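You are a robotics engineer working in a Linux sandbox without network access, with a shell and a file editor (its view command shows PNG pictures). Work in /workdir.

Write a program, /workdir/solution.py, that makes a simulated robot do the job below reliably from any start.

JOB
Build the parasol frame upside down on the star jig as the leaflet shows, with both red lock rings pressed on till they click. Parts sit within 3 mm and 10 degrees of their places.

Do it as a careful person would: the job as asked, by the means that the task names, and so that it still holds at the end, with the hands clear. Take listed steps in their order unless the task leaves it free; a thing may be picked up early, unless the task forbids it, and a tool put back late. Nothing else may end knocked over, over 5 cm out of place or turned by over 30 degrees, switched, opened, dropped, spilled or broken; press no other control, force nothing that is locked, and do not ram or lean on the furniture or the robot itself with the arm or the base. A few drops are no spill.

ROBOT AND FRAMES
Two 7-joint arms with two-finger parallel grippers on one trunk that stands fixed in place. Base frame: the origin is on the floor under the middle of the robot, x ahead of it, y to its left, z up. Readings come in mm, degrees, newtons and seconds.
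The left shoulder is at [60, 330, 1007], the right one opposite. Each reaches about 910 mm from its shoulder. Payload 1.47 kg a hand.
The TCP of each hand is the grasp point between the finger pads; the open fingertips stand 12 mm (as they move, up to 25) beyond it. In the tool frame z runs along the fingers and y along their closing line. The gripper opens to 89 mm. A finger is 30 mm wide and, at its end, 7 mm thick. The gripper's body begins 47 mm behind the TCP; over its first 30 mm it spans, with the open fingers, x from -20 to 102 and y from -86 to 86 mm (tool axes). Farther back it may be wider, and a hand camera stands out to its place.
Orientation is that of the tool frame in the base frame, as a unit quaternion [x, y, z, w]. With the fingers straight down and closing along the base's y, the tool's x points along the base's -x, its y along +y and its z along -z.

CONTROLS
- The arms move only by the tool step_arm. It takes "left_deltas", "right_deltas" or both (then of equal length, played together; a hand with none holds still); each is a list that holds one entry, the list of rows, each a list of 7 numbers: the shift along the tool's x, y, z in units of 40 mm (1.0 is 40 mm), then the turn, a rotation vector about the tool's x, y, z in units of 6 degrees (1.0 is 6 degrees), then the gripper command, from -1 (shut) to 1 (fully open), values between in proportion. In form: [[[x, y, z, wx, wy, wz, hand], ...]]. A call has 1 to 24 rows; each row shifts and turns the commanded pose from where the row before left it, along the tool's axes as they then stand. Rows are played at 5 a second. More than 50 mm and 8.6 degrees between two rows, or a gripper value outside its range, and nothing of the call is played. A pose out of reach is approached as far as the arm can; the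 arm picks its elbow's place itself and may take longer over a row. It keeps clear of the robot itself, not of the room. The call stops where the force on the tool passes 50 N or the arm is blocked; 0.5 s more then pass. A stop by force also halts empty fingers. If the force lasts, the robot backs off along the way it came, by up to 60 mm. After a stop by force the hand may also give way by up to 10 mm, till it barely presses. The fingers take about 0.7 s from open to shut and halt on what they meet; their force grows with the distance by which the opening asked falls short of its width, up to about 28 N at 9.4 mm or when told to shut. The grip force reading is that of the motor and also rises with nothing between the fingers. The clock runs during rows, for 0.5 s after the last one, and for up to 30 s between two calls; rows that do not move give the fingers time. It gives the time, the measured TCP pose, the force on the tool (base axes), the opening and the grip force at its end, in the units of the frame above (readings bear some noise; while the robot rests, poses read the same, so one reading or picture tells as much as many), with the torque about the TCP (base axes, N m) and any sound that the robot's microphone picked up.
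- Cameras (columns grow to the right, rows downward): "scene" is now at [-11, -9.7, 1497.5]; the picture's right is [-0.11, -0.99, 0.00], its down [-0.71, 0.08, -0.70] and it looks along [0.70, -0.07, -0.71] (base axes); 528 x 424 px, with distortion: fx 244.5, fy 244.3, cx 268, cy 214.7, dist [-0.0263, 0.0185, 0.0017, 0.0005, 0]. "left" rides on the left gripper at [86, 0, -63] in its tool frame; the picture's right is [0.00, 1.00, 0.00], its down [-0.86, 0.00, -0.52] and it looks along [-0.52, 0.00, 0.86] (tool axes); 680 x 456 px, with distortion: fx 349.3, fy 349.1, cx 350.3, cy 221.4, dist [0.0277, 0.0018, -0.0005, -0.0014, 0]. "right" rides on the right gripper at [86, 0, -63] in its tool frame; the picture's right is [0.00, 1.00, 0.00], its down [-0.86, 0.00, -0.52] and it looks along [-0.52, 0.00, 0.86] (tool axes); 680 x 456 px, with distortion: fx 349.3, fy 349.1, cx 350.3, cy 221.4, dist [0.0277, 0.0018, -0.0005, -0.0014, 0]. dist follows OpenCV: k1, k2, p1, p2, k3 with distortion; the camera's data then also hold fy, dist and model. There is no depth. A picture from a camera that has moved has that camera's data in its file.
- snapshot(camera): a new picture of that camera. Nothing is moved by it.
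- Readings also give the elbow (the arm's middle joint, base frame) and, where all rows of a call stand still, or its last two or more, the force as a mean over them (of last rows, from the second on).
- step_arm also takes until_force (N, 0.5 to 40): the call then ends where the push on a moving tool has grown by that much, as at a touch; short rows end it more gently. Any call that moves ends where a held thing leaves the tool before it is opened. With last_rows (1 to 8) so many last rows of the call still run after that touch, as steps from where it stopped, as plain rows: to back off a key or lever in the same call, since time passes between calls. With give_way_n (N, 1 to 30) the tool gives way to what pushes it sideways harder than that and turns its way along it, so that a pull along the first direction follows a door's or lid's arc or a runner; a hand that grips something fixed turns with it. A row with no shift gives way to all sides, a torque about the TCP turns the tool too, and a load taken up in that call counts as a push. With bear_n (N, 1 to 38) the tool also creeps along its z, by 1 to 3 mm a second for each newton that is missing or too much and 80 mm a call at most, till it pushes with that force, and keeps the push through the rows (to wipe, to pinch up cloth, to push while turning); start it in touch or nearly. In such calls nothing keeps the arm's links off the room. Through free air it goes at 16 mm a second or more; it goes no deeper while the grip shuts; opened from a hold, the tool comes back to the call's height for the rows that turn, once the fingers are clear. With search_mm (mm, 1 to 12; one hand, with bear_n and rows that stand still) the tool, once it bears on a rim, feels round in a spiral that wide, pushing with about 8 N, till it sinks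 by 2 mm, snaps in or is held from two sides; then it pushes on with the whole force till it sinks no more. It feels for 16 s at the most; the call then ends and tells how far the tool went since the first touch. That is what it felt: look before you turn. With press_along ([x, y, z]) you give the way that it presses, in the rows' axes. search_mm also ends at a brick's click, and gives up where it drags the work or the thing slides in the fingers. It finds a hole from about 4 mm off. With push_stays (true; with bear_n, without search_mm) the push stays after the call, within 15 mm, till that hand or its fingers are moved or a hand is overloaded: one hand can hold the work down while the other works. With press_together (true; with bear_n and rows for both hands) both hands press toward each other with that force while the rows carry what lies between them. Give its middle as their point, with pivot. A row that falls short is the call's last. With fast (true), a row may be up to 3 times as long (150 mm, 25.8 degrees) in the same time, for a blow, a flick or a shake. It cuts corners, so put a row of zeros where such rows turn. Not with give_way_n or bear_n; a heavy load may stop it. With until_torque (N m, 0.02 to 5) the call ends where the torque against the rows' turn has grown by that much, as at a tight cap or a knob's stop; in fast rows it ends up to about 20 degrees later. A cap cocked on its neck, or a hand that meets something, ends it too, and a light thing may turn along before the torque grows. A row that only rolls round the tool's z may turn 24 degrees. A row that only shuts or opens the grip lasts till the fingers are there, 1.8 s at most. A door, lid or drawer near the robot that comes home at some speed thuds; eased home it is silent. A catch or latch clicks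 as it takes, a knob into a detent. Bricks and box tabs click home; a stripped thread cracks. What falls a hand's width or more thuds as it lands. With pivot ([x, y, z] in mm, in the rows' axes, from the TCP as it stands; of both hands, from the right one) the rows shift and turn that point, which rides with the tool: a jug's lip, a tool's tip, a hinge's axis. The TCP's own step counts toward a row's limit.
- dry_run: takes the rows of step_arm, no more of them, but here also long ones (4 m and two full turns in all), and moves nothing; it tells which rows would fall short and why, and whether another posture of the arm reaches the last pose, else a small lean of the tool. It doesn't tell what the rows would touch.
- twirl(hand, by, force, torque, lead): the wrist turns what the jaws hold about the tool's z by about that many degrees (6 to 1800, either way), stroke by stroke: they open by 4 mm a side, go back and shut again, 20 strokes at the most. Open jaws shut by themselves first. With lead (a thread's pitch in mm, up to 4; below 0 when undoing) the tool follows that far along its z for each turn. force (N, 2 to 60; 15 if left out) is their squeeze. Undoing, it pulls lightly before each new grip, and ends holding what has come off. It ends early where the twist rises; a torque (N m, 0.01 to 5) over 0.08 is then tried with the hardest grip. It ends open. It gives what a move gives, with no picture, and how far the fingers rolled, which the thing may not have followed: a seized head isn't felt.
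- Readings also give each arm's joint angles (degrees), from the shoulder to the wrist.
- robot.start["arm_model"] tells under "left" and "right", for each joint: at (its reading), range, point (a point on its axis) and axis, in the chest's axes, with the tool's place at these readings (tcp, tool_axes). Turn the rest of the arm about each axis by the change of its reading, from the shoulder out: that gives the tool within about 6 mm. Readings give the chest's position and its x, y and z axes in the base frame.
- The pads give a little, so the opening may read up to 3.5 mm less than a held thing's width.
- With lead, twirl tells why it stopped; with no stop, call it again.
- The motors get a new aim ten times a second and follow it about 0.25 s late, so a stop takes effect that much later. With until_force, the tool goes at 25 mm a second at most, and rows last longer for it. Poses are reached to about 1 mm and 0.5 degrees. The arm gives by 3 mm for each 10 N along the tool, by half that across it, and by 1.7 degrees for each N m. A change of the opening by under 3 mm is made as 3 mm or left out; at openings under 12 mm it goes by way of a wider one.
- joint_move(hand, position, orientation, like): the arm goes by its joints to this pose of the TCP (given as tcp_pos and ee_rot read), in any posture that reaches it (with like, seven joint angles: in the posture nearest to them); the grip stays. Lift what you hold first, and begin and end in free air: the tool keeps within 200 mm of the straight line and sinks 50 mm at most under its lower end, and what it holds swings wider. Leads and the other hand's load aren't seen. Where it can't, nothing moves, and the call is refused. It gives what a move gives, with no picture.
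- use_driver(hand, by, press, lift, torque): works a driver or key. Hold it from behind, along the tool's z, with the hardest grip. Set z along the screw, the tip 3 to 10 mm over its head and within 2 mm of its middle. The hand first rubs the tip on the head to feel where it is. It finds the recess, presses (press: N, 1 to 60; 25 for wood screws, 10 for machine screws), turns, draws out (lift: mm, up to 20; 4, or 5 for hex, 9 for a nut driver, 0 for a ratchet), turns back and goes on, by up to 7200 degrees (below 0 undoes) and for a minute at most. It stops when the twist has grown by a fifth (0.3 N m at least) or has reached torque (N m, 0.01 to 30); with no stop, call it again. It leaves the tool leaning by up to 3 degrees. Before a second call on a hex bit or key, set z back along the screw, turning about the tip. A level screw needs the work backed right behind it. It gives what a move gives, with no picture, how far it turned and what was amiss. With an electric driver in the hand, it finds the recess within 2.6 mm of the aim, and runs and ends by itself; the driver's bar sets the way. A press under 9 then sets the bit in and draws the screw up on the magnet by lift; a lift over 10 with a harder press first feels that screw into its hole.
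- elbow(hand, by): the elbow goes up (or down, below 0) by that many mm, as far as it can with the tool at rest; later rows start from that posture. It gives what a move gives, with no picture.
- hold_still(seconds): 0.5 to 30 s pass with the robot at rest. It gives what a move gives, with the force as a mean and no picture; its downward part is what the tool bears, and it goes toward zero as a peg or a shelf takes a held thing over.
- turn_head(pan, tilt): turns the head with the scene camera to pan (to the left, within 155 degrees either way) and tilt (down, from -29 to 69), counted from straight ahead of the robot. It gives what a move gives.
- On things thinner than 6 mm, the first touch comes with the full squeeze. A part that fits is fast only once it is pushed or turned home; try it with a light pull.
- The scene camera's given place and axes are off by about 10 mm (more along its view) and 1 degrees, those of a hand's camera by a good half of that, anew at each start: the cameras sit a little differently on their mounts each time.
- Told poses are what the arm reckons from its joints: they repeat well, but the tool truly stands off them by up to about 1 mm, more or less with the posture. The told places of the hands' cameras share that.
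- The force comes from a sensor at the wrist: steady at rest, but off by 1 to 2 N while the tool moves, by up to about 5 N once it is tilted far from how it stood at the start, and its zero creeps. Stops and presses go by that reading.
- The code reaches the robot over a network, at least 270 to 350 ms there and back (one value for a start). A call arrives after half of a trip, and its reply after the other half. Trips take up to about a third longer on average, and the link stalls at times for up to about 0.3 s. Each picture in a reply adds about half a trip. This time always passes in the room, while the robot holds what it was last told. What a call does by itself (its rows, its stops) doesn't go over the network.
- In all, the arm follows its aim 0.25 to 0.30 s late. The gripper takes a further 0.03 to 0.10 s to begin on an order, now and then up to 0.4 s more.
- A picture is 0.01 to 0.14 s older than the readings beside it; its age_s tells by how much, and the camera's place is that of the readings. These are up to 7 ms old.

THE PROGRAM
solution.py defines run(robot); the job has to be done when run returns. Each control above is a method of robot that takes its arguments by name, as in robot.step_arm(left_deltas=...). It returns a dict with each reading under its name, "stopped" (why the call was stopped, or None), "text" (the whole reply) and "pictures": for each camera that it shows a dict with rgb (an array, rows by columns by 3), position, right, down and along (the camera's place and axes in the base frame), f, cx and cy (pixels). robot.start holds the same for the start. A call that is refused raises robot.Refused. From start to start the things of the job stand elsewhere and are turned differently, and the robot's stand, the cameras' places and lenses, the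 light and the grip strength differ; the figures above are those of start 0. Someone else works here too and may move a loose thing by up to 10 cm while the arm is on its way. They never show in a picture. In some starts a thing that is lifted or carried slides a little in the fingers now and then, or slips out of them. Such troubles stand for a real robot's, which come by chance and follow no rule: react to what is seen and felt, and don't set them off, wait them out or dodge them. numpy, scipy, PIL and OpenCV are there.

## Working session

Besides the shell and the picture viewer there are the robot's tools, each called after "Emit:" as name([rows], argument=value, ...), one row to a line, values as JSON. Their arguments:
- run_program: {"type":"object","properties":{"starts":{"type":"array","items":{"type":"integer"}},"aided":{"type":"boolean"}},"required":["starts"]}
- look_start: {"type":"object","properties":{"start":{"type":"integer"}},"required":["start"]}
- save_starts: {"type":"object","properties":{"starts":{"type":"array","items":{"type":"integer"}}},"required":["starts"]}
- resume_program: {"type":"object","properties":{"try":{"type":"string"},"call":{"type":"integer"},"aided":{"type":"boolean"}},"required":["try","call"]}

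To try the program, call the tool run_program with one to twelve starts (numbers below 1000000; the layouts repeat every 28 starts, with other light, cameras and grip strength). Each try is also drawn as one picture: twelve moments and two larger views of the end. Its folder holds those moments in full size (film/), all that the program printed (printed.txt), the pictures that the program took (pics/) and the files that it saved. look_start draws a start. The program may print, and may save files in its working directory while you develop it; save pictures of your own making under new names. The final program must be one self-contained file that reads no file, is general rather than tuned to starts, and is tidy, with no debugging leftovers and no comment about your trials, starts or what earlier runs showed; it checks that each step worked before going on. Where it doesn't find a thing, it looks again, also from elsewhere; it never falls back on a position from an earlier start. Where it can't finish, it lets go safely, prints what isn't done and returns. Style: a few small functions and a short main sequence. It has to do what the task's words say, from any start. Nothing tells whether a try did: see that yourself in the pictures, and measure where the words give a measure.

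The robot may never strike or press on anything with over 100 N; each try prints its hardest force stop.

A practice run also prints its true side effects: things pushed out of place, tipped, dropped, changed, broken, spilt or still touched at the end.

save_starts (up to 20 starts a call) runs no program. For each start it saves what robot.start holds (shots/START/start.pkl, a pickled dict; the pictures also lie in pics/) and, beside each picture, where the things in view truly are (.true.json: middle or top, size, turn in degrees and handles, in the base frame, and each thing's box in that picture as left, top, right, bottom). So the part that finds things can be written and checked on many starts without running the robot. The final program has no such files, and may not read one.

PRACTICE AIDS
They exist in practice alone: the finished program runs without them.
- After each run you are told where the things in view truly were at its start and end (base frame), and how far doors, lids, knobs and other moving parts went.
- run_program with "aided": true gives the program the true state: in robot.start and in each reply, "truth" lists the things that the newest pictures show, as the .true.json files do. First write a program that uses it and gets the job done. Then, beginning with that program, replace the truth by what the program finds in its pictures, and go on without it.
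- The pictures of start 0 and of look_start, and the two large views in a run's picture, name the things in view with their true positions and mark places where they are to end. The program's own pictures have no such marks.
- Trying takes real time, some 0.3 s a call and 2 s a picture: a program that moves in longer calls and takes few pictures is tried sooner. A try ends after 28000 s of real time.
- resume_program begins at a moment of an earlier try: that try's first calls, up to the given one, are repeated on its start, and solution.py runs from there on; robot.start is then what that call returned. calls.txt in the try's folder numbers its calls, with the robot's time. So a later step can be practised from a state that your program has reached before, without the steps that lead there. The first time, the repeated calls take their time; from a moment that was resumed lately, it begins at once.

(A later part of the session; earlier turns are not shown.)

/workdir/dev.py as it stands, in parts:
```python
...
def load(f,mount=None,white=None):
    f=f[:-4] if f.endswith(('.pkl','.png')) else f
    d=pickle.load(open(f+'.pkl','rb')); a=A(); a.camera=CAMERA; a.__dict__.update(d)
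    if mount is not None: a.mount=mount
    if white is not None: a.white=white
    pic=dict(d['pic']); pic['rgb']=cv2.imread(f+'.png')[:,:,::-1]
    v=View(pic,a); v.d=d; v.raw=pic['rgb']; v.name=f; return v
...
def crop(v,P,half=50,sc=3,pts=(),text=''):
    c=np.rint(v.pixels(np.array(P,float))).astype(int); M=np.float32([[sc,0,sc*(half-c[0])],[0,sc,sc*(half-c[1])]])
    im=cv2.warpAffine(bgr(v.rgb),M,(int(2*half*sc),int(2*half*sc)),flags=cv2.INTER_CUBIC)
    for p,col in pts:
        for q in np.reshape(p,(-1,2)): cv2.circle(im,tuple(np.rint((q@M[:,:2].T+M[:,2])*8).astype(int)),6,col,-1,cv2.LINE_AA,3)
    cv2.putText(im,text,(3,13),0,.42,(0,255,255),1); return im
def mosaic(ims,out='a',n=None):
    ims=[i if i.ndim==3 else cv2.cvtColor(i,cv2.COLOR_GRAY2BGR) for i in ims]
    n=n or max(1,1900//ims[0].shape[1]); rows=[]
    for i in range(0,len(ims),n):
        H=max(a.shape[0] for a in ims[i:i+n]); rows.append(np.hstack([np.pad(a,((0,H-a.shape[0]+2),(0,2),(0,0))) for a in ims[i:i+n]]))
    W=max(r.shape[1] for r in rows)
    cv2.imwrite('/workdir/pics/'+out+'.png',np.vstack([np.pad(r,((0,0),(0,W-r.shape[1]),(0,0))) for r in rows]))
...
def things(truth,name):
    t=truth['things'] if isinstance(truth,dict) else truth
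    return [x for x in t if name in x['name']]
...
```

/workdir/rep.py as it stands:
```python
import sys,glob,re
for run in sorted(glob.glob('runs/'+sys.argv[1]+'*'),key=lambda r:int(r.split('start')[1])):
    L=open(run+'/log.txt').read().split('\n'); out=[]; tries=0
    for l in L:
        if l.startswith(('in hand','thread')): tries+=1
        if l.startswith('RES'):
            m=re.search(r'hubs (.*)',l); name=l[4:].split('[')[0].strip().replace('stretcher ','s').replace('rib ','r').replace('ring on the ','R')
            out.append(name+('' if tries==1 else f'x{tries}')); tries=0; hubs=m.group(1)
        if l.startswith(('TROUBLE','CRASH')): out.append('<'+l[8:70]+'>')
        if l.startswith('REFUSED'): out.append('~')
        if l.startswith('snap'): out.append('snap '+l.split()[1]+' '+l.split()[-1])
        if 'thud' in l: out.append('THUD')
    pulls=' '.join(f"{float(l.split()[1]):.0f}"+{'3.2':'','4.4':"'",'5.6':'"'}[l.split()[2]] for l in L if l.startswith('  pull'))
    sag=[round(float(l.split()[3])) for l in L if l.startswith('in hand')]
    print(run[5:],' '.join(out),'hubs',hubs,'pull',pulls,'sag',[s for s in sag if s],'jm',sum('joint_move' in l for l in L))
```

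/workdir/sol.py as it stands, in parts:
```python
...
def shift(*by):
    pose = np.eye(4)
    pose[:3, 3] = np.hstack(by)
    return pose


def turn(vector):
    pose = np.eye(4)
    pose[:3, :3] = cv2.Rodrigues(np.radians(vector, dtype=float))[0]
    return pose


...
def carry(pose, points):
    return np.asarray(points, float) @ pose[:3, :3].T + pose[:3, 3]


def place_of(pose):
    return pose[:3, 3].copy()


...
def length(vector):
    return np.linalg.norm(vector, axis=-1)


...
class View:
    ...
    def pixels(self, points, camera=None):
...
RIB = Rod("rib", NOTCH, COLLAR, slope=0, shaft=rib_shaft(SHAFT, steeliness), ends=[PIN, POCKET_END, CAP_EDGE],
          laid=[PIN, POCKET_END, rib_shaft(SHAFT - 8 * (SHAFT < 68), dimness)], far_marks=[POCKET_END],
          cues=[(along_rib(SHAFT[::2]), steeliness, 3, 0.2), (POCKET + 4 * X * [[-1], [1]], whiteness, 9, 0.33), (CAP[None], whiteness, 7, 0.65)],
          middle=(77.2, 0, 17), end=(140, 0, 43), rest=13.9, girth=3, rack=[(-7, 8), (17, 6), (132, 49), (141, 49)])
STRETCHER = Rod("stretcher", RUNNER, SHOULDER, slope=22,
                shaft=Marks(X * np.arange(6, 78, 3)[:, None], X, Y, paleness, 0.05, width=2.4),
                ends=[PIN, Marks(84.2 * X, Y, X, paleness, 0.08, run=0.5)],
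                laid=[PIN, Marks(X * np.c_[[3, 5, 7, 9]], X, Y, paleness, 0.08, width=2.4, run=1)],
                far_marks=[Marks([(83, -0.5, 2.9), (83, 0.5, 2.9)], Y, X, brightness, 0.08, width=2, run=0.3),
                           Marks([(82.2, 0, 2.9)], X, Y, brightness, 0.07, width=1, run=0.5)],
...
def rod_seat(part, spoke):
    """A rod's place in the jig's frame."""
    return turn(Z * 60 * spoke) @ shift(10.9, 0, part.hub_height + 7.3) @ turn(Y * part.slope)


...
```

Emit:
run_program(starts=[57,62,64,105,80,82,63,61,69,74,79,83], aided=true)

```text
start 57: the program ran to its end; ended at 1134 s after 545 calls; force stops 0; side effects: none; picture: runs/051_start57/film.png
truly, at the start (base frame, mm): star jig middle [565.0, -65.0, 797.0], turned -90.0 degrees; wide notch middle [436.0, 311.0, 759.0], turned 59.0 degrees; wide runner middle [426.0, -470.0, 758.0], turned 50.0 degrees; curved rib middle [563.0, 312.0, 785.0], turned 7.0 degrees; silver stretcher middle [562.0, -269.0, 761.0], turned 2.0 degrees; curved rib middle [566.0, 286.0, 785.0], turned 7.0 degrees; silver stretcher middle [563.0, -295.0, 761.0], turned 2.0 degrees; curved rib middle [569.0, 260.0, 785.0], turned 7.0 degrees; silver stretcher middle [564.0, -321.0, 761.0], turned 2.0 degrees; curved rib middle [572.0, 234.0, 785.0], turned 7.0 degrees; silver stretcher middle [564.0, -347.0, 761.0], turned 2.0 degrees; curved rib middle [576.0, 208.0, 785.0], turned 7.0 degrees; silver stretcher middle [565.0, -373.0, 761.0], turned 2.0 degrees; curved rib middle [579.0, 183.0, 785.0], turned 7.0 degrees; silver stretcher middle [566.0, -399.0, 761.0], turned 2.0 degrees; red lock ring middle [443.0, 248.0, 753.0], turned 73.0 degrees
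truly, at the end (base frame, mm): star jig middle [565.0, -65.0, 797.0], turned -90.0 degrees; wide notch middle [565.0, -65.0, 770.0], turned -30.0 degrees; wide runner middle [565.0, -65.0, 826.0], turned 27.0 degrees; curved rib middle [639.0, -108.0, 793.0], turned -30.0 degrees; silver stretcher middle [607.0, -40.0, 800.0], turned 30.0 degrees; curved rib middle [565.0, -150.0, 793.0], turned -90.0 degrees; silver stretcher middle [564.0, -16.0, 800.0], turned 91.0 degrees; curved rib middle [491.0, -107.0, 793.0], turned -150.0 degrees; silver stretcher middle [523.0, -41.0, 800.0], turned 151.0 degrees; curved rib middle [491.0, -22.0, 792.0], turned 150.0 degrees; silver stretcher middle [523.0, -89.0, 800.0], turned -150.0 degrees; curved rib middle [564.0, 20.0, 792.0], turned 90.0 degrees; silver stretcher middle [565.0, -114.0, 800.0], turned -90.0 degrees; curved rib middle [638.0, -22.0, 792.0], turned 30.0 degrees; silver stretcher middle [607.0, -89.0, 800.0], turned -30.0 degrees; red lock ring middle [565.0, -65.0, 775.0], turned -7.0 degrees

start 62: the program ran to its end; ended at 1178 s after 562 calls; force stops 0; side effects: none; picture: runs/051_start62/film.png
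truly, at the start (base frame, mm): star jig middle [515.0, -15.0, 797.0], turned -90.0 degrees; wide notch middle [351.0, 327.0, 752.0], turned 131.0 degrees; wide runner middle [610.0, -281.0, 762.0], turned 48.0 degrees; curved rib middle [526.0, 357.0, 785.0], turned -5.0 degrees; silver stretcher middle [496.0, -232.0, 761.0], turned -6.0 degrees; curved rib middle [524.0, 331.0, 785.0], turned -5.0 degrees; silver stretcher middle [493.0, -258.0, 761.0], turned -6.0 degrees; curved rib middle [521.0, 305.0, 785.0], turned -5.0 degrees; silver stretcher middle [491.0, -283.0, 761.0], turned -6.0 degrees; curved rib middle [519.0, 279.0, 785.0], turned -5.0 degrees; silver stretcher middle [488.0, -309.0, 761.0], turned -6.0 degrees; curved rib middle [516.0, 253.0, 785.0], turned -5.0 degrees; silver stretcher middle [485.0, -335.0, 761.0], turned -6.0 degrees; curved rib middle [514.0, 227.0, 785.0], turned -5.0 degrees; silver stretcher middle [483.0, -361.0, 761.0], turned -6.0 degrees; red lock ring middle [392.0, 264.0, 753.0], turned -95.0 degrees
truly, at the end (base frame, mm): star jig middle [515.0, -15.0, 797.0], turned -90.0 degrees; wide notch middle [515.0, -15.0, 770.0], turned -90.0 degrees; wide runner middle [515.0, -15.0, 826.0], turned 89.0 degrees; curved rib middle [589.0, -58.0, 793.0], turned -30.0 degrees; silver stretcher middle [557.0, 9.0, 800.0], turned 30.0 degrees; curved rib middle [515.0, -100.0, 793.0], turned -90.0 degrees; silver stretcher middle [515.0, 34.0, 800.0], turned 90.0 degrees; curved rib middle [442.0, -58.0, 792.0], turned -150.0 degrees; silver stretcher middle [473.0, 9.0, 800.0], turned 151.0 degrees; curved rib middle [441.0, 27.0, 792.0], turned 150.0 degrees; silver stretcher middle [473.0, -40.0, 800.0], turned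 -150.0 degrees; curved rib middle [515.0, 70.0, 792.0], turned 90.0 degrees; silver stretcher middle [515.0, -64.0, 800.0], turned -90.0 degrees; curved rib middle [589.0, 28.0, 792.0], turned 30.0 degrees; silver stretcher middle [557.0, -40.0, 800.0], turned -30.0 degrees; red lock ring middle [515.0, -15.0, 775.0], turned 26.0 degrees

start 64: the program ran to its end; ended at 1200 s after 577 calls; force stops 0; side effects: none; picture: runs/051_start64/film.png
truly, at the start (base frame, mm): star jig middle [515.0, -15.0, 797.0], turned -90.0 degrees; wide notch middle [392.0, 377.0, 752.0], turned 88.0 degrees; wide runner middle [431.0, -404.0, 763.0], turned 150.0 degrees; curved rib middle [525.0, 340.0, 785.0], turned 0.0 degrees; silver stretcher middle [531.0, -233.0, 761.0], turned 5.0 degrees; curved rib middle [525.0, 314.0, 785.0], turned 0.0 degrees; silver stretcher middle [533.0, -259.0, 761.0], turned 5.0 degrees; curved rib middle [525.0, 288.0, 785.0], turned 0.0 degrees; silver stretcher middle [535.0, -285.0, 761.0], turned 5.0 degrees; curved rib middle [525.0, 262.0, 785.0], turned 0.0 degrees; silver stretcher middle [538.0, -311.0, 761.0], turned 5.0 degrees; curved rib middle [525.0, 236.0, 785.0], turned 0.0 degrees; silver stretcher middle [540.0, -337.0, 761.0], turned 5.0 degrees; curved rib middle [525.0, 210.0, 785.0], turned 0.0 degrees; silver stretcher middle [542.0, -363.0, 761.0], turned 5.0 degrees; red lock ring middle [351.0, 200.0, 744.0], turned 72.0 degrees
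truly, at the end (base frame, mm): star jig middle [515.0, -15.0, 797.0], turned -90.0 degrees; wide notch middle [516.0, -15.0, 770.0], turned -30.0 degrees; wide runner middle [515.0, -15.0, 826.0], turned -84.0 degrees; curved rib middle [590.0, -57.0, 793.0], turned -30.0 degrees; silver stretcher middle [557.0, 10.0, 800.0], turned 30.0 degrees; curved rib middle [516.0, -101.0, 793.0], turned -90.0 degrees; silver stretcher middle [515.0, 33.0, 800.0], turned 89.0 degrees; curved rib middle [442.0, -58.0, 792.0], turned -150.0 degrees; silver stretcher middle [473.0, 9.0, 800.0], turned 149.0 degrees; curved rib middle [442.0, 28.0, 792.0], turned 150.0 degrees; silver stretcher middle [474.0, -40.0, 800.0], turned -150.0 degrees; curved rib middle [516.0, 70.0, 792.0], turned 90.0 degrees; silver stretcher middle [516.0, -64.0, 800.0], turned -90.0 degrees; curved rib middle [589.0, 28.0, 792.0], turned 30.0 degrees; silver stretcher middle [558.0, -39.0, 800.0], turned -30.0 degrees; red lock ring middle [516.0, -15.0, 775.0], turned -169.0 degrees
ring: the fingers are empty

start 105: the program ran to its end; ended at 1098 s after 537 calls; force stops 0; side effects: none; picture: runs/051_start105/film.png
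truly, at the start (base frame, mm): star jig middle [565.0, -15.0, 797.0], turned -90.0 degrees; wide notch middle [423.0, 258.0, 759.0], turned 152.0 degrees; wide runner middle [639.0, -420.0, 758.0], turned 52.0 degrees; curved rib middle [575.0, 316.0, 785.0], turned -4.0 degrees; silver stretcher middle [538.0, -237.0, 761.0], turned -1.0 degrees; curved rib middle [574.0, 290.0, 785.0], turned -4.0 degrees; silver stretcher middle [537.0, -263.0, 761.0], turned -1.0 degrees; curved rib middle [572.0, 264.0, 785.0], turned -4.0 degrees; silver stretcher middle [537.0, -289.0, 761.0], turned -1.0 degrees; curved rib middle [570.0, 238.0, 785.0], turned -4.0 degrees; silver stretcher middle [536.0, -315.0, 761.0], turned -1.0 degrees; curved rib middle [569.0, 212.0, 785.0], turned -4.0 degrees; silver stretcher middle [535.0, -341.0, 761.0], turned -1.0 degrees; curved rib middle [567.0, 186.0, 785.0], turned -4.0 degrees; silver stretcher middle [535.0, -367.0, 761.0], turned -1.0 degrees; red lock ring middle [578.0, 377.0, 744.0], turned 63.0 degrees
truly, at the end (base frame, mm): star jig middle [565.0, -15.0, 797.0], turned -90.0 degrees; wide notch middle [565.0, -15.0, 770.0], turned -149.0 degrees; wide runner middle [565.0, -15.0, 826.0], turned 90.0 degrees; curved rib middle [640.0, -57.0, 793.0], turned -30.0 degrees; silver stretcher middle [607.0, 9.0, 800.0], turned 30.0 degrees; curved rib middle [565.0, -101.0, 793.0], turned -90.0 degrees; silver stretcher middle [565.0, 34.0, 800.0], turned 90.0 degrees; curved rib middle [491.0, -58.0, 792.0], turned -150.0 degrees; silver stretcher middle [523.0, 9.0, 800.0], turned 150.0 degrees; curved rib middle [491.0, 27.0, 792.0], turned 150.0 degrees; silver stretcher middle [523.0, -39.0, 800.0], turned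 -150.0 degrees; curved rib middle [565.0, 70.0, 792.0], turned 90.0 degrees; curved rib middle [639.0, 28.0, 792.0], turned 30.0 degrees; red lock ring middle [565.0, -15.0, 775.0], turned 45.0 degrees; red lock ring middle [565.0, -15.0, 823.0], turned 105.0 degrees; stretcher holder middle [518.0, -302.0, 752.0], turned -91.0 degrees

start 80: the program ran to its end; ended at 1075 s after 540 calls; force stops 0; side effects: none; picture: runs/051_start80/film.png
truly, at the start (base frame, mm): star jig middle [615.0, -15.0, 797.0], turned -90.0 degrees; wide notch middle [463.0, 323.0, 759.0], turned 41.0 degrees; wide runner middle [484.0, -353.0, 762.0], turned -106.0 degrees; curved rib middle [615.0, 358.0, 785.0], turned 4.0 degrees; silver stretcher middle [633.0, -237.0, 761.0], turned 4.0 degrees; curved rib middle [617.0, 332.0, 785.0], turned 4.0 degrees; silver stretcher middle [635.0, -263.0, 761.0], turned 4.0 degrees; curved rib middle [619.0, 306.0, 785.0], turned 4.0 degrees; silver stretcher middle [637.0, -289.0, 761.0], turned 4.0 degrees; curved rib middle [621.0, 280.0, 785.0], turned 4.0 degrees; silver stretcher middle [639.0, -315.0, 761.0], turned 4.0 degrees; curved rib middle [623.0, 254.0, 785.0], turned 4.0 degrees; silver stretcher middle [641.0, -341.0, 761.0], turned 4.0 degrees; curved rib middle [625.0, 229.0, 785.0], turned 4.0 degrees; silver stretcher middle [643.0, -367.0, 761.0], turned 4.0 degrees; red lock ring middle [461.0, 262.0, 750.0], turned -56.0 degrees
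truly, at the end (base frame, mm): star jig middle [615.0, -15.0, 797.0], turned -90.0 degrees; wide notch middle [615.0, -15.0, 770.0], turned 89.0 degrees; wide runner middle [615.0, -15.0, 826.0], turned 89.0 degrees; curved rib middle [689.0, -58.0, 792.0], turned -30.0 degrees; silver stretcher middle [657.0, 9.0, 800.0], turned 30.0 degrees; curved rib middle [615.0, -101.0, 793.0], turned -90.0 degrees; silver stretcher middle [615.0, 33.0, 800.0], turned 89.0 degrees; curved rib middle [541.0, -58.0, 792.0], turned -150.0 degrees; silver stretcher middle [573.0, 9.0, 800.0], turned 150.0 degrees; curved rib middle [541.0, 28.0, 792.0], turned 150.0 degrees; silver stretcher middle [573.0, -39.0, 800.0], turned -150.0 degrees; curved rib middle [615.0, 70.0, 792.0], turned 90.0 degrees; silver stretcher middle [615.0, -64.0, 800.0], turned -89.0 degrees; curved rib middle [689.0, 27.0, 792.0], turned 30.0 degrees; silver stretcher middle [657.0, -40.0, 800.0], turned -30.0 degrees; red lock ring middle [615.0, -15.0, 775.0], turned 80.0 degrees

start 82: the program ran to its end; ended at 1182 s after 584 calls; force stops 0; side effects: none; picture: runs/051_start82/film.png
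truly, at the start (base frame, mm): star jig middle [565.0, 35.0, 797.0], turned -90.0 degrees; wide notch middle [402.0, 372.0, 752.0], turned -157.0 degrees; wide runner middle [432.0, -374.0, 758.0], turned -99.0 degrees; curved rib middle [575.0, 390.0, 785.0], turned 0.0 degrees; silver stretcher middle [570.0, -177.0, 761.0], turned 5.0 degrees; curved rib middle [575.0, 364.0, 785.0], turned 0.0 degrees; silver stretcher middle [572.0, -203.0, 761.0], turned 5.0 degrees; curved rib middle [575.0, 338.0, 785.0], turned 0.0 degrees; silver stretcher middle [574.0, -229.0, 761.0], turned 5.0 degrees; curved rib middle [575.0, 312.0, 785.0], turned 0.0 degrees; silver stretcher middle [576.0, -255.0, 761.0], turned 5.0 degrees; curved rib middle [575.0, 286.0, 785.0], turned 0.0 degrees; silver stretcher middle [578.0, -281.0, 761.0], turned 5.0 degrees; curved rib middle [575.0, 260.0, 785.0], turned 0.0 degrees; silver stretcher middle [580.0, -306.0, 761.0], turned 5.0 degrees; red lock ring middle [447.0, 262.0, 753.0], turned 75.0 degrees
truly, at the end (base frame, mm): star jig middle [565.0, 35.0, 797.0], turned -90.0 degrees; wide notch middle [566.0, 35.0, 770.0], turned -89.0 degrees; wide runner middle [565.0, 35.0, 826.0], turned -149.0 degrees; curved rib middle [640.0, -7.0, 793.0], turned -30.0 degrees; silver stretcher middle [607.0, 60.0, 800.0], turned 29.0 degrees; curved rib middle [566.0, -50.0, 792.0], turned -90.0 degrees; silver stretcher middle [565.0, 84.0, 800.0], turned 89.0 degrees; curved rib middle [492.0, -8.0, 792.0], turned -150.0 degrees; silver stretcher middle [523.0, 59.0, 800.0], turned 150.0 degrees; curved rib middle [492.0, 78.0, 792.0], turned 150.0 degrees; silver stretcher middle [523.0, 11.0, 800.0], turned -150.0 degrees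; curved rib middle [566.0, 120.0, 792.0], turned 90.0 degrees; silver stretcher middle [565.0, -13.0, 800.0], turned -90.0 degrees; curved rib middle [639.0, 78.0, 792.0], turned 30.0 degrees; silver stretcher middle [607.0, 11.0, 800.0], turned -30.0 degrees; red lock ring middle [566.0, 35.0, 775.0], turned 115.0 degrees
stretcher: it has moved
stretcher: it has moved

start 63: the program ran to its end; ended at 1112 s after 546 calls; force stops 0; side effects: none; picture: runs/051_start63/film.png
truly, at the start (base frame, mm): star jig middle [615.0, -65.0, 797.0], turned -90.0 degrees; wide notch middle [451.0, 327.0, 750.0], turned -169.0 degrees; wide runner middle [534.0, -463.0, 758.0], turned 72.0 degrees; curved rib middle [622.0, 269.0, 785.0], turned -3.0 degrees; silver stretcher middle [633.0, -272.0, 761.0], turned 2.0 degrees; curved rib middle [621.0, 243.0, 785.0], turned -3.0 degrees; silver stretcher middle [634.0, -298.0, 761.0], turned 2.0 degrees; curved rib middle [619.0, 217.0, 785.0], turned -3.0 degrees; silver stretcher middle [635.0, -324.0, 761.0], turned 2.0 degrees; curved rib middle [618.0, 191.0, 785.0], turned -3.0 degrees; silver stretcher middle [636.0, -350.0, 761.0], turned 2.0 degrees; curved rib middle [616.0, 165.0, 785.0], turned -3.0 degrees; silver stretcher middle [637.0, -376.0, 761.0], turned 2.0 degrees; curved rib middle [615.0, 139.0, 785.0], turned -3.0 degrees; silver stretcher middle [638.0, -402.0, 761.0], turned 2.0 degrees; red lock ring middle [626.0, 253.0, 753.0], turned -141.0 degrees
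truly, at the end (base frame, mm): star jig middle [615.0, -65.0, 797.0], turned -90.0 degrees; wide notch middle [615.0, -65.0, 770.0], turned 92.0 degrees; wide runner middle [615.0, -65.0, 826.0], turned 150.0 degrees; curved rib middle [690.0, -107.0, 793.0], turned -30.0 degrees; silver stretcher middle [657.0, -40.0, 800.0], turned 30.0 degrees; curved rib middle [615.0, -150.0, 792.0], turned -90.0 degrees; silver stretcher middle [615.0, -16.0, 800.0], turned 90.0 degrees; curved rib middle [542.0, -108.0, 792.0], turned -150.0 degrees; silver stretcher middle [573.0, -41.0, 800.0], turned 151.0 degrees; curved rib middle [541.0, -23.0, 792.0], turned 150.0 degrees; silver stretcher middle [573.0, -89.0, 800.0], turned -150.0 degrees; curved rib middle [615.0, 20.0, 792.0], turned 90.0 degrees; silver stretcher middle [615.0, -114.0, 800.0], turned -90.0 degrees; curved rib middle [689.0, -22.0, 792.0], turned 30.0 degrees; silver stretcher middle [658.0, -90.0, 800.0], turned -30.0 degrees; red lock ring middle [615.0, -65.0, 775.0], turned -149.0 degrees

start 61: the program ran to its end; ended at 1489 s after 697 calls; force stops 0; side effects: none; picture: runs/051_start61/film.png
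truly, at the start (base frame, mm): star jig middle [446.0, 35.0, 797.0], turned 98.0 degrees; wide notch middle [353.0, 271.0, 750.0], turned 86.0 degrees; wide runner middle [344.0, -254.0, 758.0], turned -98.0 degrees; curved rib middle [530.0, 396.0, 785.0], turned 1.0 degrees; silver stretcher middle [529.0, -204.0, 761.0], turned 2.0 degrees; curved rib middle [530.0, 370.0, 785.0], turned 1.0 degrees; silver stretcher middle [530.0, -230.0, 761.0], turned 2.0 degrees; curved rib middle [531.0, 344.0, 785.0], turned 1.0 degrees; silver stretcher middle [531.0, -256.0, 761.0], turned 2.0 degrees; curved rib middle [531.0, 318.0, 785.0], turned 1.0 degrees; silver stretcher middle [532.0, -282.0, 761.0], turned 2.0 degrees; curved rib middle [532.0, 292.0, 785.0], turned 1.0 degrees; silver stretcher middle [533.0, -308.0, 761.0], turned 2.0 degrees; curved rib middle [532.0, 266.0, 785.0], turned 1.0 degrees; silver stretcher middle [533.0, -334.0, 761.0], turned 2.0 degrees; red lock ring middle [381.0, 382.0, 753.0], turned -177.0 degrees
truly, at the end (base frame, mm): star jig middle [446.0, 35.0, 797.0], turned 98.0 degrees; wide notch middle [447.0, 35.0, 770.0], turned 159.0 degrees; wide runner middle [446.0, 35.0, 826.0], turned 39.0 degrees; curved rib middle [368.0, 67.0, 792.0], turned 158.0 degrees; silver stretcher middle [484.0, 65.0, 800.0], turned 38.0 degrees; curved rib middle [435.0, 120.0, 792.0], turned 98.0 degrees; silver stretcher middle [439.0, 83.0, 800.0], turned 98.0 degrees; curved rib middle [513.0, 88.0, 793.0], turned 38.0 degrees; silver stretcher middle [401.0, 53.0, 800.0], turned 158.0 degrees; curved rib middle [526.0, 4.0, 793.0], turned -22.0 degrees; silver stretcher middle [409.0, 5.0, 800.0], turned -141.0 degrees; curved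 rib middle [459.0, -49.0, 792.0], turned -82.0 degrees; silver stretcher middle [454.0, -13.0, 800.0], turned -82.0 degrees; curved rib middle [380.0, -18.0, 792.0], turned -142.0 degrees; red lock ring middle [447.0, 35.0, 775.0], turned 176.0 degrees; red lock ring middle [446.0, 35.0, 823.0], turned -171.0 degrees
stretcher: it has moved
stretcher: it has moved

start 69: the program ran to its end; ended at 1229 s after 580 calls; force stops 0; side effects: none; picture: runs/051_start69/film.png
truly, at the start (base frame, mm): star jig middle [415.0, -15.0, 797.0], turned -90.0 degrees; wide notch middle [298.0, 235.0, 759.0], turned -101.0 degrees; wide runner middle [482.0, -406.0, 767.0], turned -148.0 degrees; curved rib middle [424.0, 321.0, 785.0], turned 2.0 degrees; silver stretcher middle [400.0, -286.0, 761.0], turned -9.0 degrees; curved rib middle [424.0, 295.0, 785.0], turned 2.0 degrees; silver stretcher middle [396.0, -311.0, 761.0], turned -9.0 degrees; curved rib middle [425.0, 270.0, 785.0], turned 2.0 degrees; silver stretcher middle [392.0, -337.0, 761.0], turned -9.0 degrees; curved rib middle [426.0, 244.0, 785.0], turned 2.0 degrees; silver stretcher middle [388.0, -363.0, 761.0], turned -9.0 degrees; curved rib middle [426.0, 218.0, 785.0], turned 2.0 degrees; silver stretcher middle [384.0, -388.0, 761.0], turned -9.0 degrees; curved rib middle [427.0, 192.0, 785.0], turned 2.0 degrees; silver stretcher middle [380.0, -414.0, 761.0], turned -9.0 degrees; red lock ring middle [414.0, 222.0, 753.0], turned -165.0 degrees
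truly, at the end (base frame, mm): star jig middle [415.0, -15.0, 797.0], turned -90.0 degrees; wide notch middle [415.0, -15.0, 770.0], turned -89.0 degrees; wide runner middle [415.0, -15.0, 826.0], turned -90.0 degrees; curved rib middle [490.0, -58.0, 793.0], turned -30.0 degrees; silver stretcher middle [457.0, 9.0, 800.0], turned 30.0 degrees; curved rib middle [415.0, -101.0, 793.0], turned -90.0 degrees; curved rib middle [341.0, -58.0, 792.0], turned -150.0 degrees; curved rib middle [341.0, 27.0, 792.0], turned 150.0 degrees; curved rib middle [415.0, 70.0, 792.0], turned 90.0 degrees; curved rib middle [489.0, 27.0, 792.0], turned 30.0 degrees; red lock ring middle [415.0, -15.0, 775.0], turned -170.0 degrees; red lock ring middle [415.0, -15.0, 823.0], turned -93.0 degrees; stretcher holder middle [372.0, -347.0, 752.0], turned -99.0 degrees; curved rib holder middle [395.0, 255.0, 775.0], turned -89.0 degrees; white tray middle [745.0, -465.0, 755.0], turned -90.0 degrees; red cloth middle [743.0, 395.0, 761.0], its own corners [[693.0, 501.0, 755.0], [747.0, 432.0, 741.0], [676.0, 246.0, 741.0], [781.0, 447.0, 741.0]], 27% lying open

start 74: the program ran to its end; ended at 1179 s after 592 calls; force stops 0; side effects: none; picture: runs/051_start74/film.png
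truly, at the start (base frame, mm): star jig middle [665.0, -115.0, 797.0], turned -90.0 degrees; wide notch middle [540.0, 99.0, 759.0], turned 143.0 degrees; wide runner middle [560.0, -466.0, 767.0], turned -108.0 degrees; curved rib middle [671.0, 233.0, 785.0], turned 1.0 degrees; curved rib middle [672.0, 207.0, 785.0], turned 1.0 degrees; curved rib middle [672.0, 181.0, 785.0], turned 1.0 degrees; curved rib middle [673.0, 155.0, 785.0], turned 1.0 degrees; silver stretcher middle [690.0, -412.0, 761.0], turned -3.0 degrees; curved rib middle [673.0, 129.0, 785.0], turned 1.0 degrees; silver stretcher middle [688.0, -438.0, 761.0], turned -3.0 degrees; curved rib middle [674.0, 103.0, 785.0], turned 1.0 degrees; silver stretcher middle [687.0, -464.0, 761.0], turned -3.0 degrees; red lock ring middle [673.0, 144.0, 753.0], turned 47.0 degrees; red lock ring middle [544.0, -324.0, 750.0], turned 61.0 degrees
truly, at the end (base frame, mm): star jig middle [665.0, -115.0, 797.0], turned -90.0 degrees; wide notch middle [665.0, -115.0, 770.0], turned 151.0 degrees; wide runner middle [665.0, -115.0, 826.0], turned -92.0 degrees; curved rib middle [740.0, -157.0, 793.0], turned -30.0 degrees; silver stretcher middle [707.0, -91.0, 800.0], turned 30.0 degrees; curved rib middle [666.0, -200.0, 793.0], turned -90.0 degrees; silver stretcher middle [665.0, -66.0, 800.0], turned 90.0 degrees; curved rib middle [591.0, -157.0, 792.0], turned -150.0 degrees; silver stretcher middle [623.0, -90.0, 800.0], turned 150.0 degrees; curved rib middle [592.0, -72.0, 792.0], turned 150.0 degrees; silver stretcher middle [623.0, -139.0, 800.0], turned -150.0 degrees; curved rib middle [666.0, -30.0, 792.0], turned 90.0 degrees; silver stretcher middle [665.0, -164.0, 800.0], turned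 -90.0 degrees; curved rib middle [739.0, -72.0, 792.0], turned 30.0 degrees; silver stretcher middle [708.0, -139.0, 800.0], turned -30.0 degrees; red lock ring middle [665.0, -115.0, 775.0], turned 26.0 degrees
rib: its place is out of reach
rib: its place is out of reach
rib: its place is out of reach

start 79: the program ran to its end; ended at 1064 s after 526 calls; force stops 0; side effects: none; picture: runs/051_start79/film.png
truly, at the start (base frame, mm): star jig middle [715.0, -15.0, 797.0], turned -90.0 degrees; wide notch middle [554.0, 275.0, 756.0], turned -125.0 degrees; wide runner middle [535.0, -377.0, 758.0], turned 10.0 degrees; curved rib middle [714.0, 326.0, 785.0], turned 4.0 degrees; silver stretcher middle [714.0, -240.0, 761.0], turned 0.0 degrees; curved rib middle [716.0, 300.0, 785.0], turned 4.0 degrees; silver stretcher middle [714.0, -266.0, 761.0], turned 0.0 degrees; curved rib middle [717.0, 274.0, 785.0], turned 4.0 degrees; silver stretcher middle [714.0, -292.0, 761.0], turned 0.0 degrees; curved rib middle [719.0, 248.0, 785.0], turned 4.0 degrees; silver stretcher middle [714.0, -318.0, 761.0], turned 0.0 degrees; curved rib middle [721.0, 222.0, 785.0], turned 4.0 degrees; silver stretcher middle [714.0, -344.0, 761.0], turned 0.0 degrees; curved rib middle [723.0, 196.0, 785.0], turned 4.0 degrees; silver stretcher middle [714.0, -370.0, 761.0], turned 0.0 degrees; red lock ring middle [713.0, 319.0, 753.0], turned 107.0 degrees
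truly, at the end (base frame, mm): star jig middle [715.0, -15.0, 797.0], turned -90.0 degrees; wide notch middle [715.0, -14.0, 770.0], turned -30.0 degrees; wide runner middle [715.0, -15.0, 826.0], turned 94.0 degrees; curved rib middle [790.0, -57.0, 793.0], turned -30.0 degrees; silver stretcher middle [757.0, 10.0, 800.0], turned 30.0 degrees; curved rib middle [715.0, -100.0, 792.0], turned -90.0 degrees; silver stretcher middle [714.0, 34.0, 800.0], turned 90.0 degrees; curved rib middle [641.0, -57.0, 792.0], turned -150.0 degrees; silver stretcher middle [673.0, 9.0, 800.0], turned 149.0 degrees; curved rib middle [641.0, 28.0, 792.0], turned 150.0 degrees; silver stretcher middle [673.0, -39.0, 800.0], turned -151.0 degrees; curved rib middle [715.0, 71.0, 793.0], turned 90.0 degrees; silver stretcher middle [716.0, -63.0, 800.0], turned -90.0 degrees; curved rib middle [789.0, 28.0, 792.0], turned 30.0 degrees; red lock ring middle [715.0, -14.0, 775.0], turned 135.0 degrees; red lock ring middle [715.0, -15.0, 823.0], turned -13.0 degrees

start 83: the program ran to its end; ended at 1131 s after 535 calls; force stops 0; side effects: none; picture: runs/051_start83/film.png
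truly, at the start (base frame, mm): star jig middle [665.0, 85.0, 797.0], turned -90.0 degrees; wide notch middle [502.0, 419.0, 750.0], turned 154.0 degrees; wide runner middle [523.0, -321.0, 758.0], turned 30.0 degrees; curved rib middle [681.0, 433.0, 785.0], turned 1.0 degrees; silver stretcher middle [714.0, -133.0, 761.0], turned 13.0 degrees; curved rib middle [681.0, 407.0, 785.0], turned 1.0 degrees; silver stretcher middle [719.0, -158.0, 761.0], turned 13.0 degrees; curved rib middle [682.0, 381.0, 785.0], turned 1.0 degrees; silver stretcher middle [725.0, -183.0, 761.0], turned 13.0 degrees; curved rib middle [682.0, 355.0, 785.0], turned 1.0 degrees; silver stretcher middle [731.0, -209.0, 761.0], turned 13.0 degrees; curved rib middle [682.0, 329.0, 785.0], turned 1.0 degrees; silver stretcher middle [736.0, -234.0, 761.0], turned 13.0 degrees; curved rib middle [682.0, 303.0, 785.0], turned 1.0 degrees; red lock ring middle [520.0, 334.0, 750.0], turned 26.0 degrees; red lock ring middle [605.0, -153.0, 753.0], turned 59.0 degrees
truly, at the end (base frame, mm): star jig middle [665.0, 85.0, 797.0], turned -90.0 degrees; wide notch middle [665.0, 85.0, 770.0], turned 151.0 degrees; wide runner middle [665.0, 85.0, 826.0], turned 90.0 degrees; curved rib middle [739.0, 43.0, 792.0], turned -30.0 degrees; silver stretcher middle [707.0, 110.0, 800.0], turned 30.0 degrees; curved rib middle [665.0, 0.0, 792.0], turned -90.0 degrees; silver stretcher middle [666.0, 134.0, 800.0], turned 90.0 degrees; curved rib middle [591.0, 42.0, 792.0], turned -150.0 degrees; silver stretcher middle [623.0, 109.0, 800.0], turned 150.0 degrees; curved rib middle [591.0, 127.0, 792.0], turned 150.0 degrees; silver stretcher middle [623.0, 61.0, 800.0], turned -150.0 degrees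; curved rib middle [665.0, 170.0, 792.0], turned 90.0 degrees; silver stretcher middle [666.0, 36.0, 800.0], turned -90.0 degrees; curved rib middle [739.0, 128.0, 792.0], turned 30.0 degrees; red lock ring middle [665.0, 85.0, 775.0], turned 173.0 degrees; red lock ring middle [665.0, 85.0, 823.0], turned 105.0 degrees
```

```bash
cd /workdir; python3 rep.py 051 | cut -c1-330
```

```text
051_start57 notch r1 r2 r3 r4 r5 r6 Rnotch snap True 20.4] ~ ~ runner s1 s2 s3 s4 s5 s6 ~ ~ Rrunner snap True 18.1] ~ hubs [0, -1] pull 4' 4 6 3 5 5 7 4 4' 7 4 4 sag [-7, -1, -3] jm 5
051_start61 notchx10 r1 r2 r3 r4 r5 r6 Rnotch snap True 20.1] runnerx3 s1 s2 s3 s4 ~ s5 <stretcher it has moved> <stretcher it has moved> s6 Rrunnerx2 snap True 19.1] hubs [1, 3] pull 4 3 4 4 3 4 8 5 4 5 3 5 sag [-2, -2] jm 10
051_start62 notch r1x2 r2 r3 r4x2 r5 r6 Rnotch snap True 17.8] runner s1 ~ s2 s3 s4 s5 s6 Rrunner snap True 18.2] hubs [0, 0] pull 0" 3 3 3 0" 3' 5 6 5 4 3 4 5 4 sag [] jm 9
051_start63 notchx3 r1 r2 r3 r4 r5 r6 Rnotch snap True 19.4] runner s1 s2 s3 s4 s5 s6 Rrunner snap True 15.7] hubs [2, 0] pull 4 4 4 3 3 5' 7 5 5 8 4 6 sag [] jm 10
051_start64 notchx4 r1 r2 r3 r4x2 r5 r6 Rnotch snap True 19.3] runner s1 s2 s3 s4 s5 s6 <ring the fingers are empty> Rrunner snap True ] hubs [0, 3] pull 4' 2 3 -0" 3' 4 7 7 5 4 6 4 3 sag [] jm 7
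051_start69 notchx5 r1 r2 r3 r4 r5 r6 Rnotchx5 snap True 19.4] runner s1 s2 s3 s4 s5 s6 Rrunner snap True 15.3] hubs [1, 0] pull 5 3 3 3 8 4 6 5 5 6 6 5 sag [] jm 4
051_start74 notch <rib its place is out of reach> <rib its place is out of reach> <rib its place is out of reach> r1 r2 r3 r4 r5x2 r6 Rnotchx3 snap True ] runnerx4 s1 s2 s3 s4 s5 s6 Rrunner snap True 15.9] hubs [1, 0] pull 3' 4 5 3 2" 3 3 8 4 3 6 3 5 sag [3, 3, -4] jm 3
051_start79 notchx3 r1 r2 r3 r4 r5 r6 Rnotch snap True 18.4] runnerx3 s1 s2 s3 s4 s5 s6 Rrunner snap True 16.2] hubs [0, 5] pull 3 3 6' 3 4' 2 4 5 4 6 3 4 sag [] jm 0
051_start80 notchx3 r1 r2 r3 r4 r5 r6 Rnotchx3 snap True 18.4] runnerx2 s1 s2 s3 s4 s5 s6 Rrunnerx2 snap True 19.1] hubs [-1, -2] pull 3 3 3 3 4' 3 6 4 4 7 4 4 sag [] jm 3
051_start82 ~ ~ notch r1x2 r2 r3 r4 r5 r6 ~ ~ Rnotch snap True ] runner s1 s2 s3 <stretcher it has moved> s4 <stretcher it has moved> s5 s6 Rrunnerx8 snap True ] hubs [1, 2] pull 0" 3 3 3 3 5 8 7 5 3 7 4 5 sag [] jm 5
051_start83 notch r1 r2 r3 r4 r5 r6 Rnotch snap True 14.8] runner s1 s2 s3 s4 s5 s6 Rrunnerx2 snap True 19.6] hubs [1, 0] pull 5 4 5' 3' 6 4 11 5 3 7 2 3 sag [-3, -4] jm 5
051_start105 notch r1 r2 r3 r4 r5 r6 ~ ~ Rnotch snap True 21.4] runner s1 s2 s3 s4 s5 s6 Rrunner snap True 19.2] hubs [1, 0] pull 4 4 4 3 4' 3 6 5 4 7 5 4 sag [] jm 5
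```

```bash
cd /workdir && grep "RES stretcher" runs/051_start105/log.txt runs/051_start69/log.txt | cut -c1-120; echo; grep -B6 "out of reach" runs/051_start74/log.txt | cut -c1-150 | head -30; grep -m2 "^plan" runs/051_start74/log.txt; echo; grep -B3 "TROUBLE stretcher" runs/051_start61/log.txt runs/051_start82/log.txt | cut -c1-190; echo; grep "^thread" runs/051_start61/log.txt | head -12;  grep "^thread" runs/051_start82/log.txt | tail -9
```

```text
runs/051_start105/log.txt:RES stretcher 1 [52.3  0.2 53.8] [783.0, 817.0] 0 21 hubs [0, 1]
runs/051_start105/log.txt:RES stretcher 2 [50.1  0.4 53.8] [783.0, 817.0] 0 21 hubs [0, 2]
runs/051_start105/log.txt:RES stretcher 3 [49.8 -0.  53.8] [783.0, 817.0] 0 21 hubs [0, 2]
runs/051_start105/log.txt:RES stretcher 4 [49.6 -0.1 53.8] [783.0, 817.0] 0 21 hubs [0, 0]
runs/051_start105/log.txt:RES stretcher 5 [51.  -0.5 53.8] [783.0, 817.0] 0 21 hubs [0, -2]
runs/051_start105/log.txt:RES stretcher 6 [51.7  0.5 53.8] [783.0, 817.0] 0 21 hubs [1, 0]
runs/051_start69/log.txt:RES stretcher 1 [50.5 -0.7 53.9] [783.0, 817.0] 0 21 hubs [0, 0]
runs/051_start69/log.txt:RES stretcher 2 [49.7 -0.5 53.9] [783.0, 817.0] 0 21 hubs [0, -3]
runs/051_start69/log.txt:RES stretcher 3 [50.5  0.9 53.9] [783.0, 817.0] 0 21 hubs [0, -2]
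runs/051_start69/log.txt:RES stretcher 4 [50.2  0.2 53.9] [783.0, 817.0] 0 21 hubs [0, 0]
runs/051_start69/log.txt:RES stretcher 5 [50.5 -0.7 53.9] [783.0, 817.0] 0 21 hubs [0, 0]
runs/051_start69/log.txt:RES stretcher 6 [50.7 -0.2 53.9] [783.0, 817.0] 0 21 hubs [1, 0]

on_spoke [-2.27 -1.63  1.52] [0.43 0.21] [1, 0]
#80 step_arm left n=10  t=174.6 [689.8, -123.1, 924.4] F [0.6, 0.1, 0.5] w 88.8 gf 0.0 j [50, 46, -20, 71, 23, 34, -12]  
#81 step_arm left n=4  t=176.2 [689.6, -123.5, 893.4] F [0.6, -0.2, 0.5] w 88.8 gf 0.0 j [50, 49, -21, 73, 26, 31, -14]  
#82 look v021 left after rib 0
on_spoke [-1.38 -1.41  3.24] [0.39 0.21 0.5 ] [0, 0, 0]
hub_yaw -0.9038861588116625
TROUBLE rib its place is out of reach
--
on_spoke [-2.58 -1.91 -0.33] [0.43 0.25] [1, 0]
#93 step_arm left n=10  t=194.8 [690.7, -122.0, 924.4] F [0.7, -0.1, 0.4] w 88.8 gf 0.0 j [50, 47, -22, 71, 25, 35, -13]  
#94 step_arm left n=4  t=196.4 [691.1, -122.8, 893.7] F [0.7, 0.0, 0.6] w 88.8 gf 0.0 j [50, 49, -21, 72, 25, 31, -14]  
#95 look v025 left after rib 0
on_spoke [-1.28 -1.53  3.8 ] [0.39 0.14 0.57] [0, 0, 0]
hub_yaw -0.6182665039194752
TROUBLE rib its place is out of reach
--
on_spoke [-2.6  -1.86 -0.06] [0.43 0.21] [1, 0]
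#106 step_arm left n=10  t=215.0 [689.8, -121.9, 924.8] F [0.5, -0.1, 0.6] w 88.8 gf 0.1 j [50, 46, -22, 72, 25, 35, -13]  
#107 step_arm left n=4  t=216.6 [690.5, -122.3, 893.4] F [0.5, 0.0, 0.6] w 88.8 gf 0.1 j [50, 48, -20, 73, 26, 31, -14]  
#108 look v029 left after rib 0
on_spoke [-1.34 -1.42  3.35] [0.43 0.21 0.5 ] [0, 0, 0]
hub_yaw -0.4395736241121462
TROUBLE rib its place is out of reach
plan [ 99.92   0.    36.95 178.46  -0.    23.49] [  0.     0.     0.    -4.36 -25.98  -2.53]
plan [103.     0.    32.42 180.     0.     0.  ] [ 0.  0.  0.  0. -2.  0.]

runs/051_start61/log.txt-#605 step_arm right n=6  t=1288.9 [536.8, -334.9, 826.0] F [-0.1, 0.5, -0.3] w 32.3 gf 0.0 j [8, 36, -10, 91, 4, 84, 175]  
runs/051_start61/log.txt-#606 look v142 right pre stretcher
runs/051_start61/log.txt-pre [ 0.26 -0.75  0.    0.    0.    0.05] (1.0, 0.3333333333333333)
runs/051_start61/log.txt:TROUBLE stretcher it has moved
--
runs/051_start61/log.txt-#616 step_arm right n=6  t=1318.4 [537.5, -334.2, 826.3] F [0.0, 0.7, -0.4] w 31.7 gf 0.1 j [8, 36, -10, 91, 4, 84, 175]  
runs/051_start61/log.txt-#617 look v145 right pre stretcher
runs/051_start61/log.txt-pre [ 0.32 -0.92  0.    0.    0.   -0.02] (1.0, 0.3333333333333333)
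runs/051_start61/log.txt:TROUBLE stretcher it has moved
--
runs/051_start82/log.txt-#426 step_arm right n=6  t=887.4 [598.4, -214.4, 826.8] F [1.2, 0.5, -0.5] w 32.3 gf 0.0 j [23, 30, -24, 106, 50, 60, -124]  
runs/051_start82/log.txt-#427 look v102 right pre stretcher
runs/051_start82/log.txt-pre [-0.95  0.01  0.    0.    0.   -0.73] (0.0, 0.6666666666666666)
runs/051_start82/log.txt:TROUBLE stretcher it has moved
--
runs/051_start82/log.txt-#464 step_arm right n=6  t=964.0 [590.1, -279.3, 826.8] F [0.5, 0.1, -0.5] w 31.7 gf 0.0 j [17, 15, -7, 138, 30, -3, -24]  
runs/051_start82/log.txt-#465 look v112 right pre stretcher
runs/051_start82/log.txt-pre [ 0.    0.37  0.    0.    0.   -0.05] (0.9166666666666666, 0.0)
runs/051_start82/log.txt:TROUBLE stretcher it has moved

thread 0 50.04325191542611 [446.  43. 846.] [-0.3  0.4  0.5]
thread 0 3.569370859370364 [445.5  43.2 799.5] [0.  0.3 0.1]
thread 0 4.028103966164403 [446.7  43.3 799.2] [0.  0.2 0.3]
thread 0 4.758772151405744 [441.3  39.1 799.6] [-0.7  0.4  0.5]
thread 0 50.05147770158654 [444.9  45.4 845.4] [-0.1  0.2  0. ]
thread 0 3.8529183483009004 [444.8  45.5 799.2] [-0.1  0.5  0.9]
thread 0 51.31183323828431 [444.1  41.9 846. ] [-0.3  0.5  0.4]
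thread 0 51.305039560887124 [444.1  41.8 846. ] [-0.3  0.5  0.3]
thread 1 3.709437363018164 [443.1  42.6 798.4] [-0.4  0.5  0.2]
thread 0 4.031856385294807 [440.5  34.5 797.5] [-3.2  0.7  1.2]
thread 0 5.456582115902172 [446.3  45.  802.2] [0.2 0.4 2.5]
thread 0 45.958480433647686 [440.9  31.2 889.1] [-1.2  0.8 -1. ]
thread 0 6.54671002016267 [558.1  30.9 847.3] [ 1.1  0.3 -0.6]
thread 0 11.969241182234306 [557.   31.  856.9] [ 1.1  0.2 -1. ]
thread 0 10.334174006977996 [557.3  31.  855.3] [ 1.1  0.1 -1. ]
thread 0 9.434647391098014 [557.4  31.1 854.4] [ 0.7  0.1 -0.9]
thread 0 9.33373919675295 [557.5  31.2 854.3] [ 1.   0.2 -1.1]
thread 1 9.181606227586931 [557.3  31.  854.1] [ 1.2 -0.2 -1.1]
thread 2 8.561304148109254 [557.3  30.7 853.5] [ 0.9  0.2 -0.9]
thread 0 7.637220330071547 [557.6  30.9 852.6] [ 0.7  0.  -0.8]
thread 0 7.333930212785493 [557.7  31.  852.3] [ 1.1  0.1 -1. ]
```

```bash
cd /workdir && grep "on_post\|^in_hand\|^thread\|RES" runs/051_start61/log.txt | head -44 | cut -c1-120; grep "on_spoke\|RES rib 1\|  p\|  down\|in hand" runs/051_start74/log.txt | head -20 | cut -c1-120; python3 - <<'P'
from dev import *
ims=[]
for n in (19,20,21):
    v=load(f'runs/051_start74/v{n:03d}'); J=v.d['jig']; S=J@rod_seat(RIB,0)
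    print(things(v.d['truth'],'rib')[0] if n==19 else '')
    ims.append(crop(v,carry(S,[50,0,10]),105,3,[(v.pixels(carry(S,m.points)),(0,255,255)) for m in RIB.laid]))
for run,n in (('61',142),('82',102),('82',112)):
    v=load(f'runs/051_start{run}/v{n:03d}'); t=min(things(v.d['truth'],'stretcher'),key=lambda t:length(np.array(t['centre'])-place_of(v.tool)) if 'silver' in t['name'] else 1e9)
    S=shift(t['centre'])@turn(Z*t['yaw'])@shift(-42,0,0)
    ims.append(crop(v,carry(S,[42,0,0]),158,2,[(v.pixels(carry(S,m.points)),(0,255,255)) for m in STRETCHER.ends]))
mosaic(ims,n=3)
P
```

```text
in_hand [-0.16 -0.36  0.4   0.78 -0.44 -0.05] 0.0620378
in_hand [-0.04 -0.1   0.03 -0.23  0.13 -0.02] 0.09373866
thread 0 50.04325191542611 [446.  43. 846.] [-0.3  0.4  0.5]
thread 0 3.569370859370364 [445.5  43.2 799.5] [0.  0.3 0.1]
on_post [ 1.05  0.88 13.62  0.   -0.   53.55] 0.230369
in_hand [-0.68 -0.06  1.13 -0.12 -1.25  1.79] 0.18407516
in_hand [-0.36 -0.    0.1   0.09  0.7  -0.15] 0.10761026
thread 0 4.028103966164403 [446.7  43.3 799.2] [0.  0.2 0.3]
on_post [ 1.08  0.92 13.61  0.    0.   53.98] 0.22742967
in_hand [ 0.5   0.44  1.31  0.84 -0.61  1.58] 0.08869512
in_hand [ 0.02 -0.14  0.81 -0.1   0.08 -0.05] 0.05209883
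thread 0 4.758772151405744 [441.3  39.1 799.6] [-0.7  0.4  0.5]
on_post [ 1.34  0.79 13.46  0.    0.   53.98] 0.2183695
in_hand [-1.09  1.53  1.35 -0.58 -0.42  1.92] 0.16169019
in_hand [-0.14  0.15  0.24  0.26  0.18  0.07] 0.100735284
thread 0 50.05147770158654 [444.9  45.4 845.4] [-0.1  0.2  0. ]
thread 0 3.8529183483009004 [444.8  45.5 799.2] [-0.1  0.5  0.9]
on_post [ 1.23  0.95 13.59  0.   -0.   53.67] 0.22725923
in_hand [-0.5  -0.34  0.54  0.41 -0.88  3.5 ] 0.103773534
in_hand [-0.15 -0.1   0.49 -0.1   0.24 -0.1 ] 0.078689344
thread 0 51.31183323828431 [444.1  41.9 846. ] [-0.3  0.5  0.4]
thread 0 51.305039560887124 [444.1  41.8 846. ] [-0.3  0.5  0.3]
thread 1 3.709437363018164 [443.1  42.6 798.4] [-0.4  0.5  0.2]
on_post [ 1.    0.92 13.4   0.   -0.   53.48] 0.22395003
in_hand [-0.09  0.67  1.26  1.25  0.11  3.  ] 0.09555386
in_hand [ 0.02 -0.07  0.39  0.02  0.   -0.09] 0.059075627
thread 0 4.031856385294807 [440.5  34.5 797.5] [-3.2  0.7  1.2]
on_post [ 1.42  1.04 13.58 -0.   -0.   55.36] 0.21801756
RES notch [([447.0, 35.0, 770.0], 160.0, 0, [760.0, 780.0])] hubs [2]
RES rib 1 [84.7  1.2 46.2] [765.0, 820.0] 0 0 hubs [0]
RES rib 2 [86.2  1.4 47.2] [766.0, 820.0] 0 0 hubs [0]
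RES rib 3 [86.7  0.2 46.2] [765.0, 820.0] 0 0 hubs [0]
RES rib 4 [85.9 -0.4 46.2] [765.0, 820.0] 0 0 hubs [0]
RES rib 5 [85.1 -1.2 46.2] [765.0, 820.0] 0 0 hubs [2]
RES rib 6 [84.9 -0.5 47.2] [766.0, 820.0] 0 0 hubs [0]
in_hand [ 0.07 -0.02  0.45  2.7   0.43 -0.  ] 0.07721208
in_hand [-0.03  0.24 -0.13  2.43  0.39  0.  ] 0.07441069
thread 0 5.456582115902172 [446.3  45.  802.2] [0.2 0.4 2.5]
on_post [ 0.14 -0.63 25.33 -0.    0.    0.52] 0.05917875
RES ring on the notch [([447.0, 35.0, 776.0], 175.0, 0, [772.0, 780.0])] hubs [0]
in_hand [ 0.23  0.48  0.57  0.34 -0.19 -0.17] 0.1323626
in_hand [-0.07 -0.06 -0.51  0.2  -0.11  0.48] 0.155137
thread 0 45.958480433647686 [440.9  31.2 889.1] [-1.2  0.8 -1. ]
thread 0 46.15549568586468 [441.   31.  889.3] [-0.1  0.6 -0.5]
in hand 0.1261265012037711 -0.008390115282335575
  pin  [0.28 0.54 7.91] [ 0.6 -0.3  0.2] 0
  down [ 0.6  -0.17 -0.95] [ 0.4 -0.1  1.4]
  pull 3.41296501124393 4.4
on_spoke [-2.22 -1.47 -1.96] [0.43] [1]
on_spoke [-2.27 -1.63  1.52] [0.43 0.21] [1, 0]
on_spoke [-1.38 -1.41  3.24] [0.39 0.21 0.5 ] [0, 0, 0]
on_spoke [  0.77  -1.83 -12.9 ] [0.46] [1]
on_spoke [-2.58 -1.91 -0.33] [0.43 0.25] [1, 0]
on_spoke [-1.28 -1.53  3.8 ] [0.39 0.14 0.57] [0, 0, 0]
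on_spoke [-2.29 -1.49 -2.14] [0.46] [1]
on_spoke [-2.6  -1.86 -0.06] [0.43 0.21] [1, 0]
on_spoke [-1.34 -1.42  3.35] [0.43 0.21 0.5 ] [0, 0, 0]
on_spoke [  0.83  -1.64 -13.23] [0.46] [1]
on_spoke [-2.16 -1.54  2.01] [0.39 0.21] [1, 0]
on_spoke [-2.01 -1.33  2.78] [0.39 0.18 0.46] [0, 0, 1]
RES rib 1 [81.9 -3.1 51.9] [766.0, 831.0] -2 4 hubs [1]
in hand 0.14191479298870036 0.1110375667673974
  pin  [-0.12 -0.52  7.84] [0.  0.2 0. ] 0
  down [-0.08  0.02 -3.22] [0.2 0.9 2.1]
{'name': 'curved rib', 'centre': [671.0, 232.0, 785.0], 'size': [153.0, 8.0, 54.0], 'yaw': 1.0, 'tilt': 0, 'foot_top_z': [758.0, 812.0]}
```

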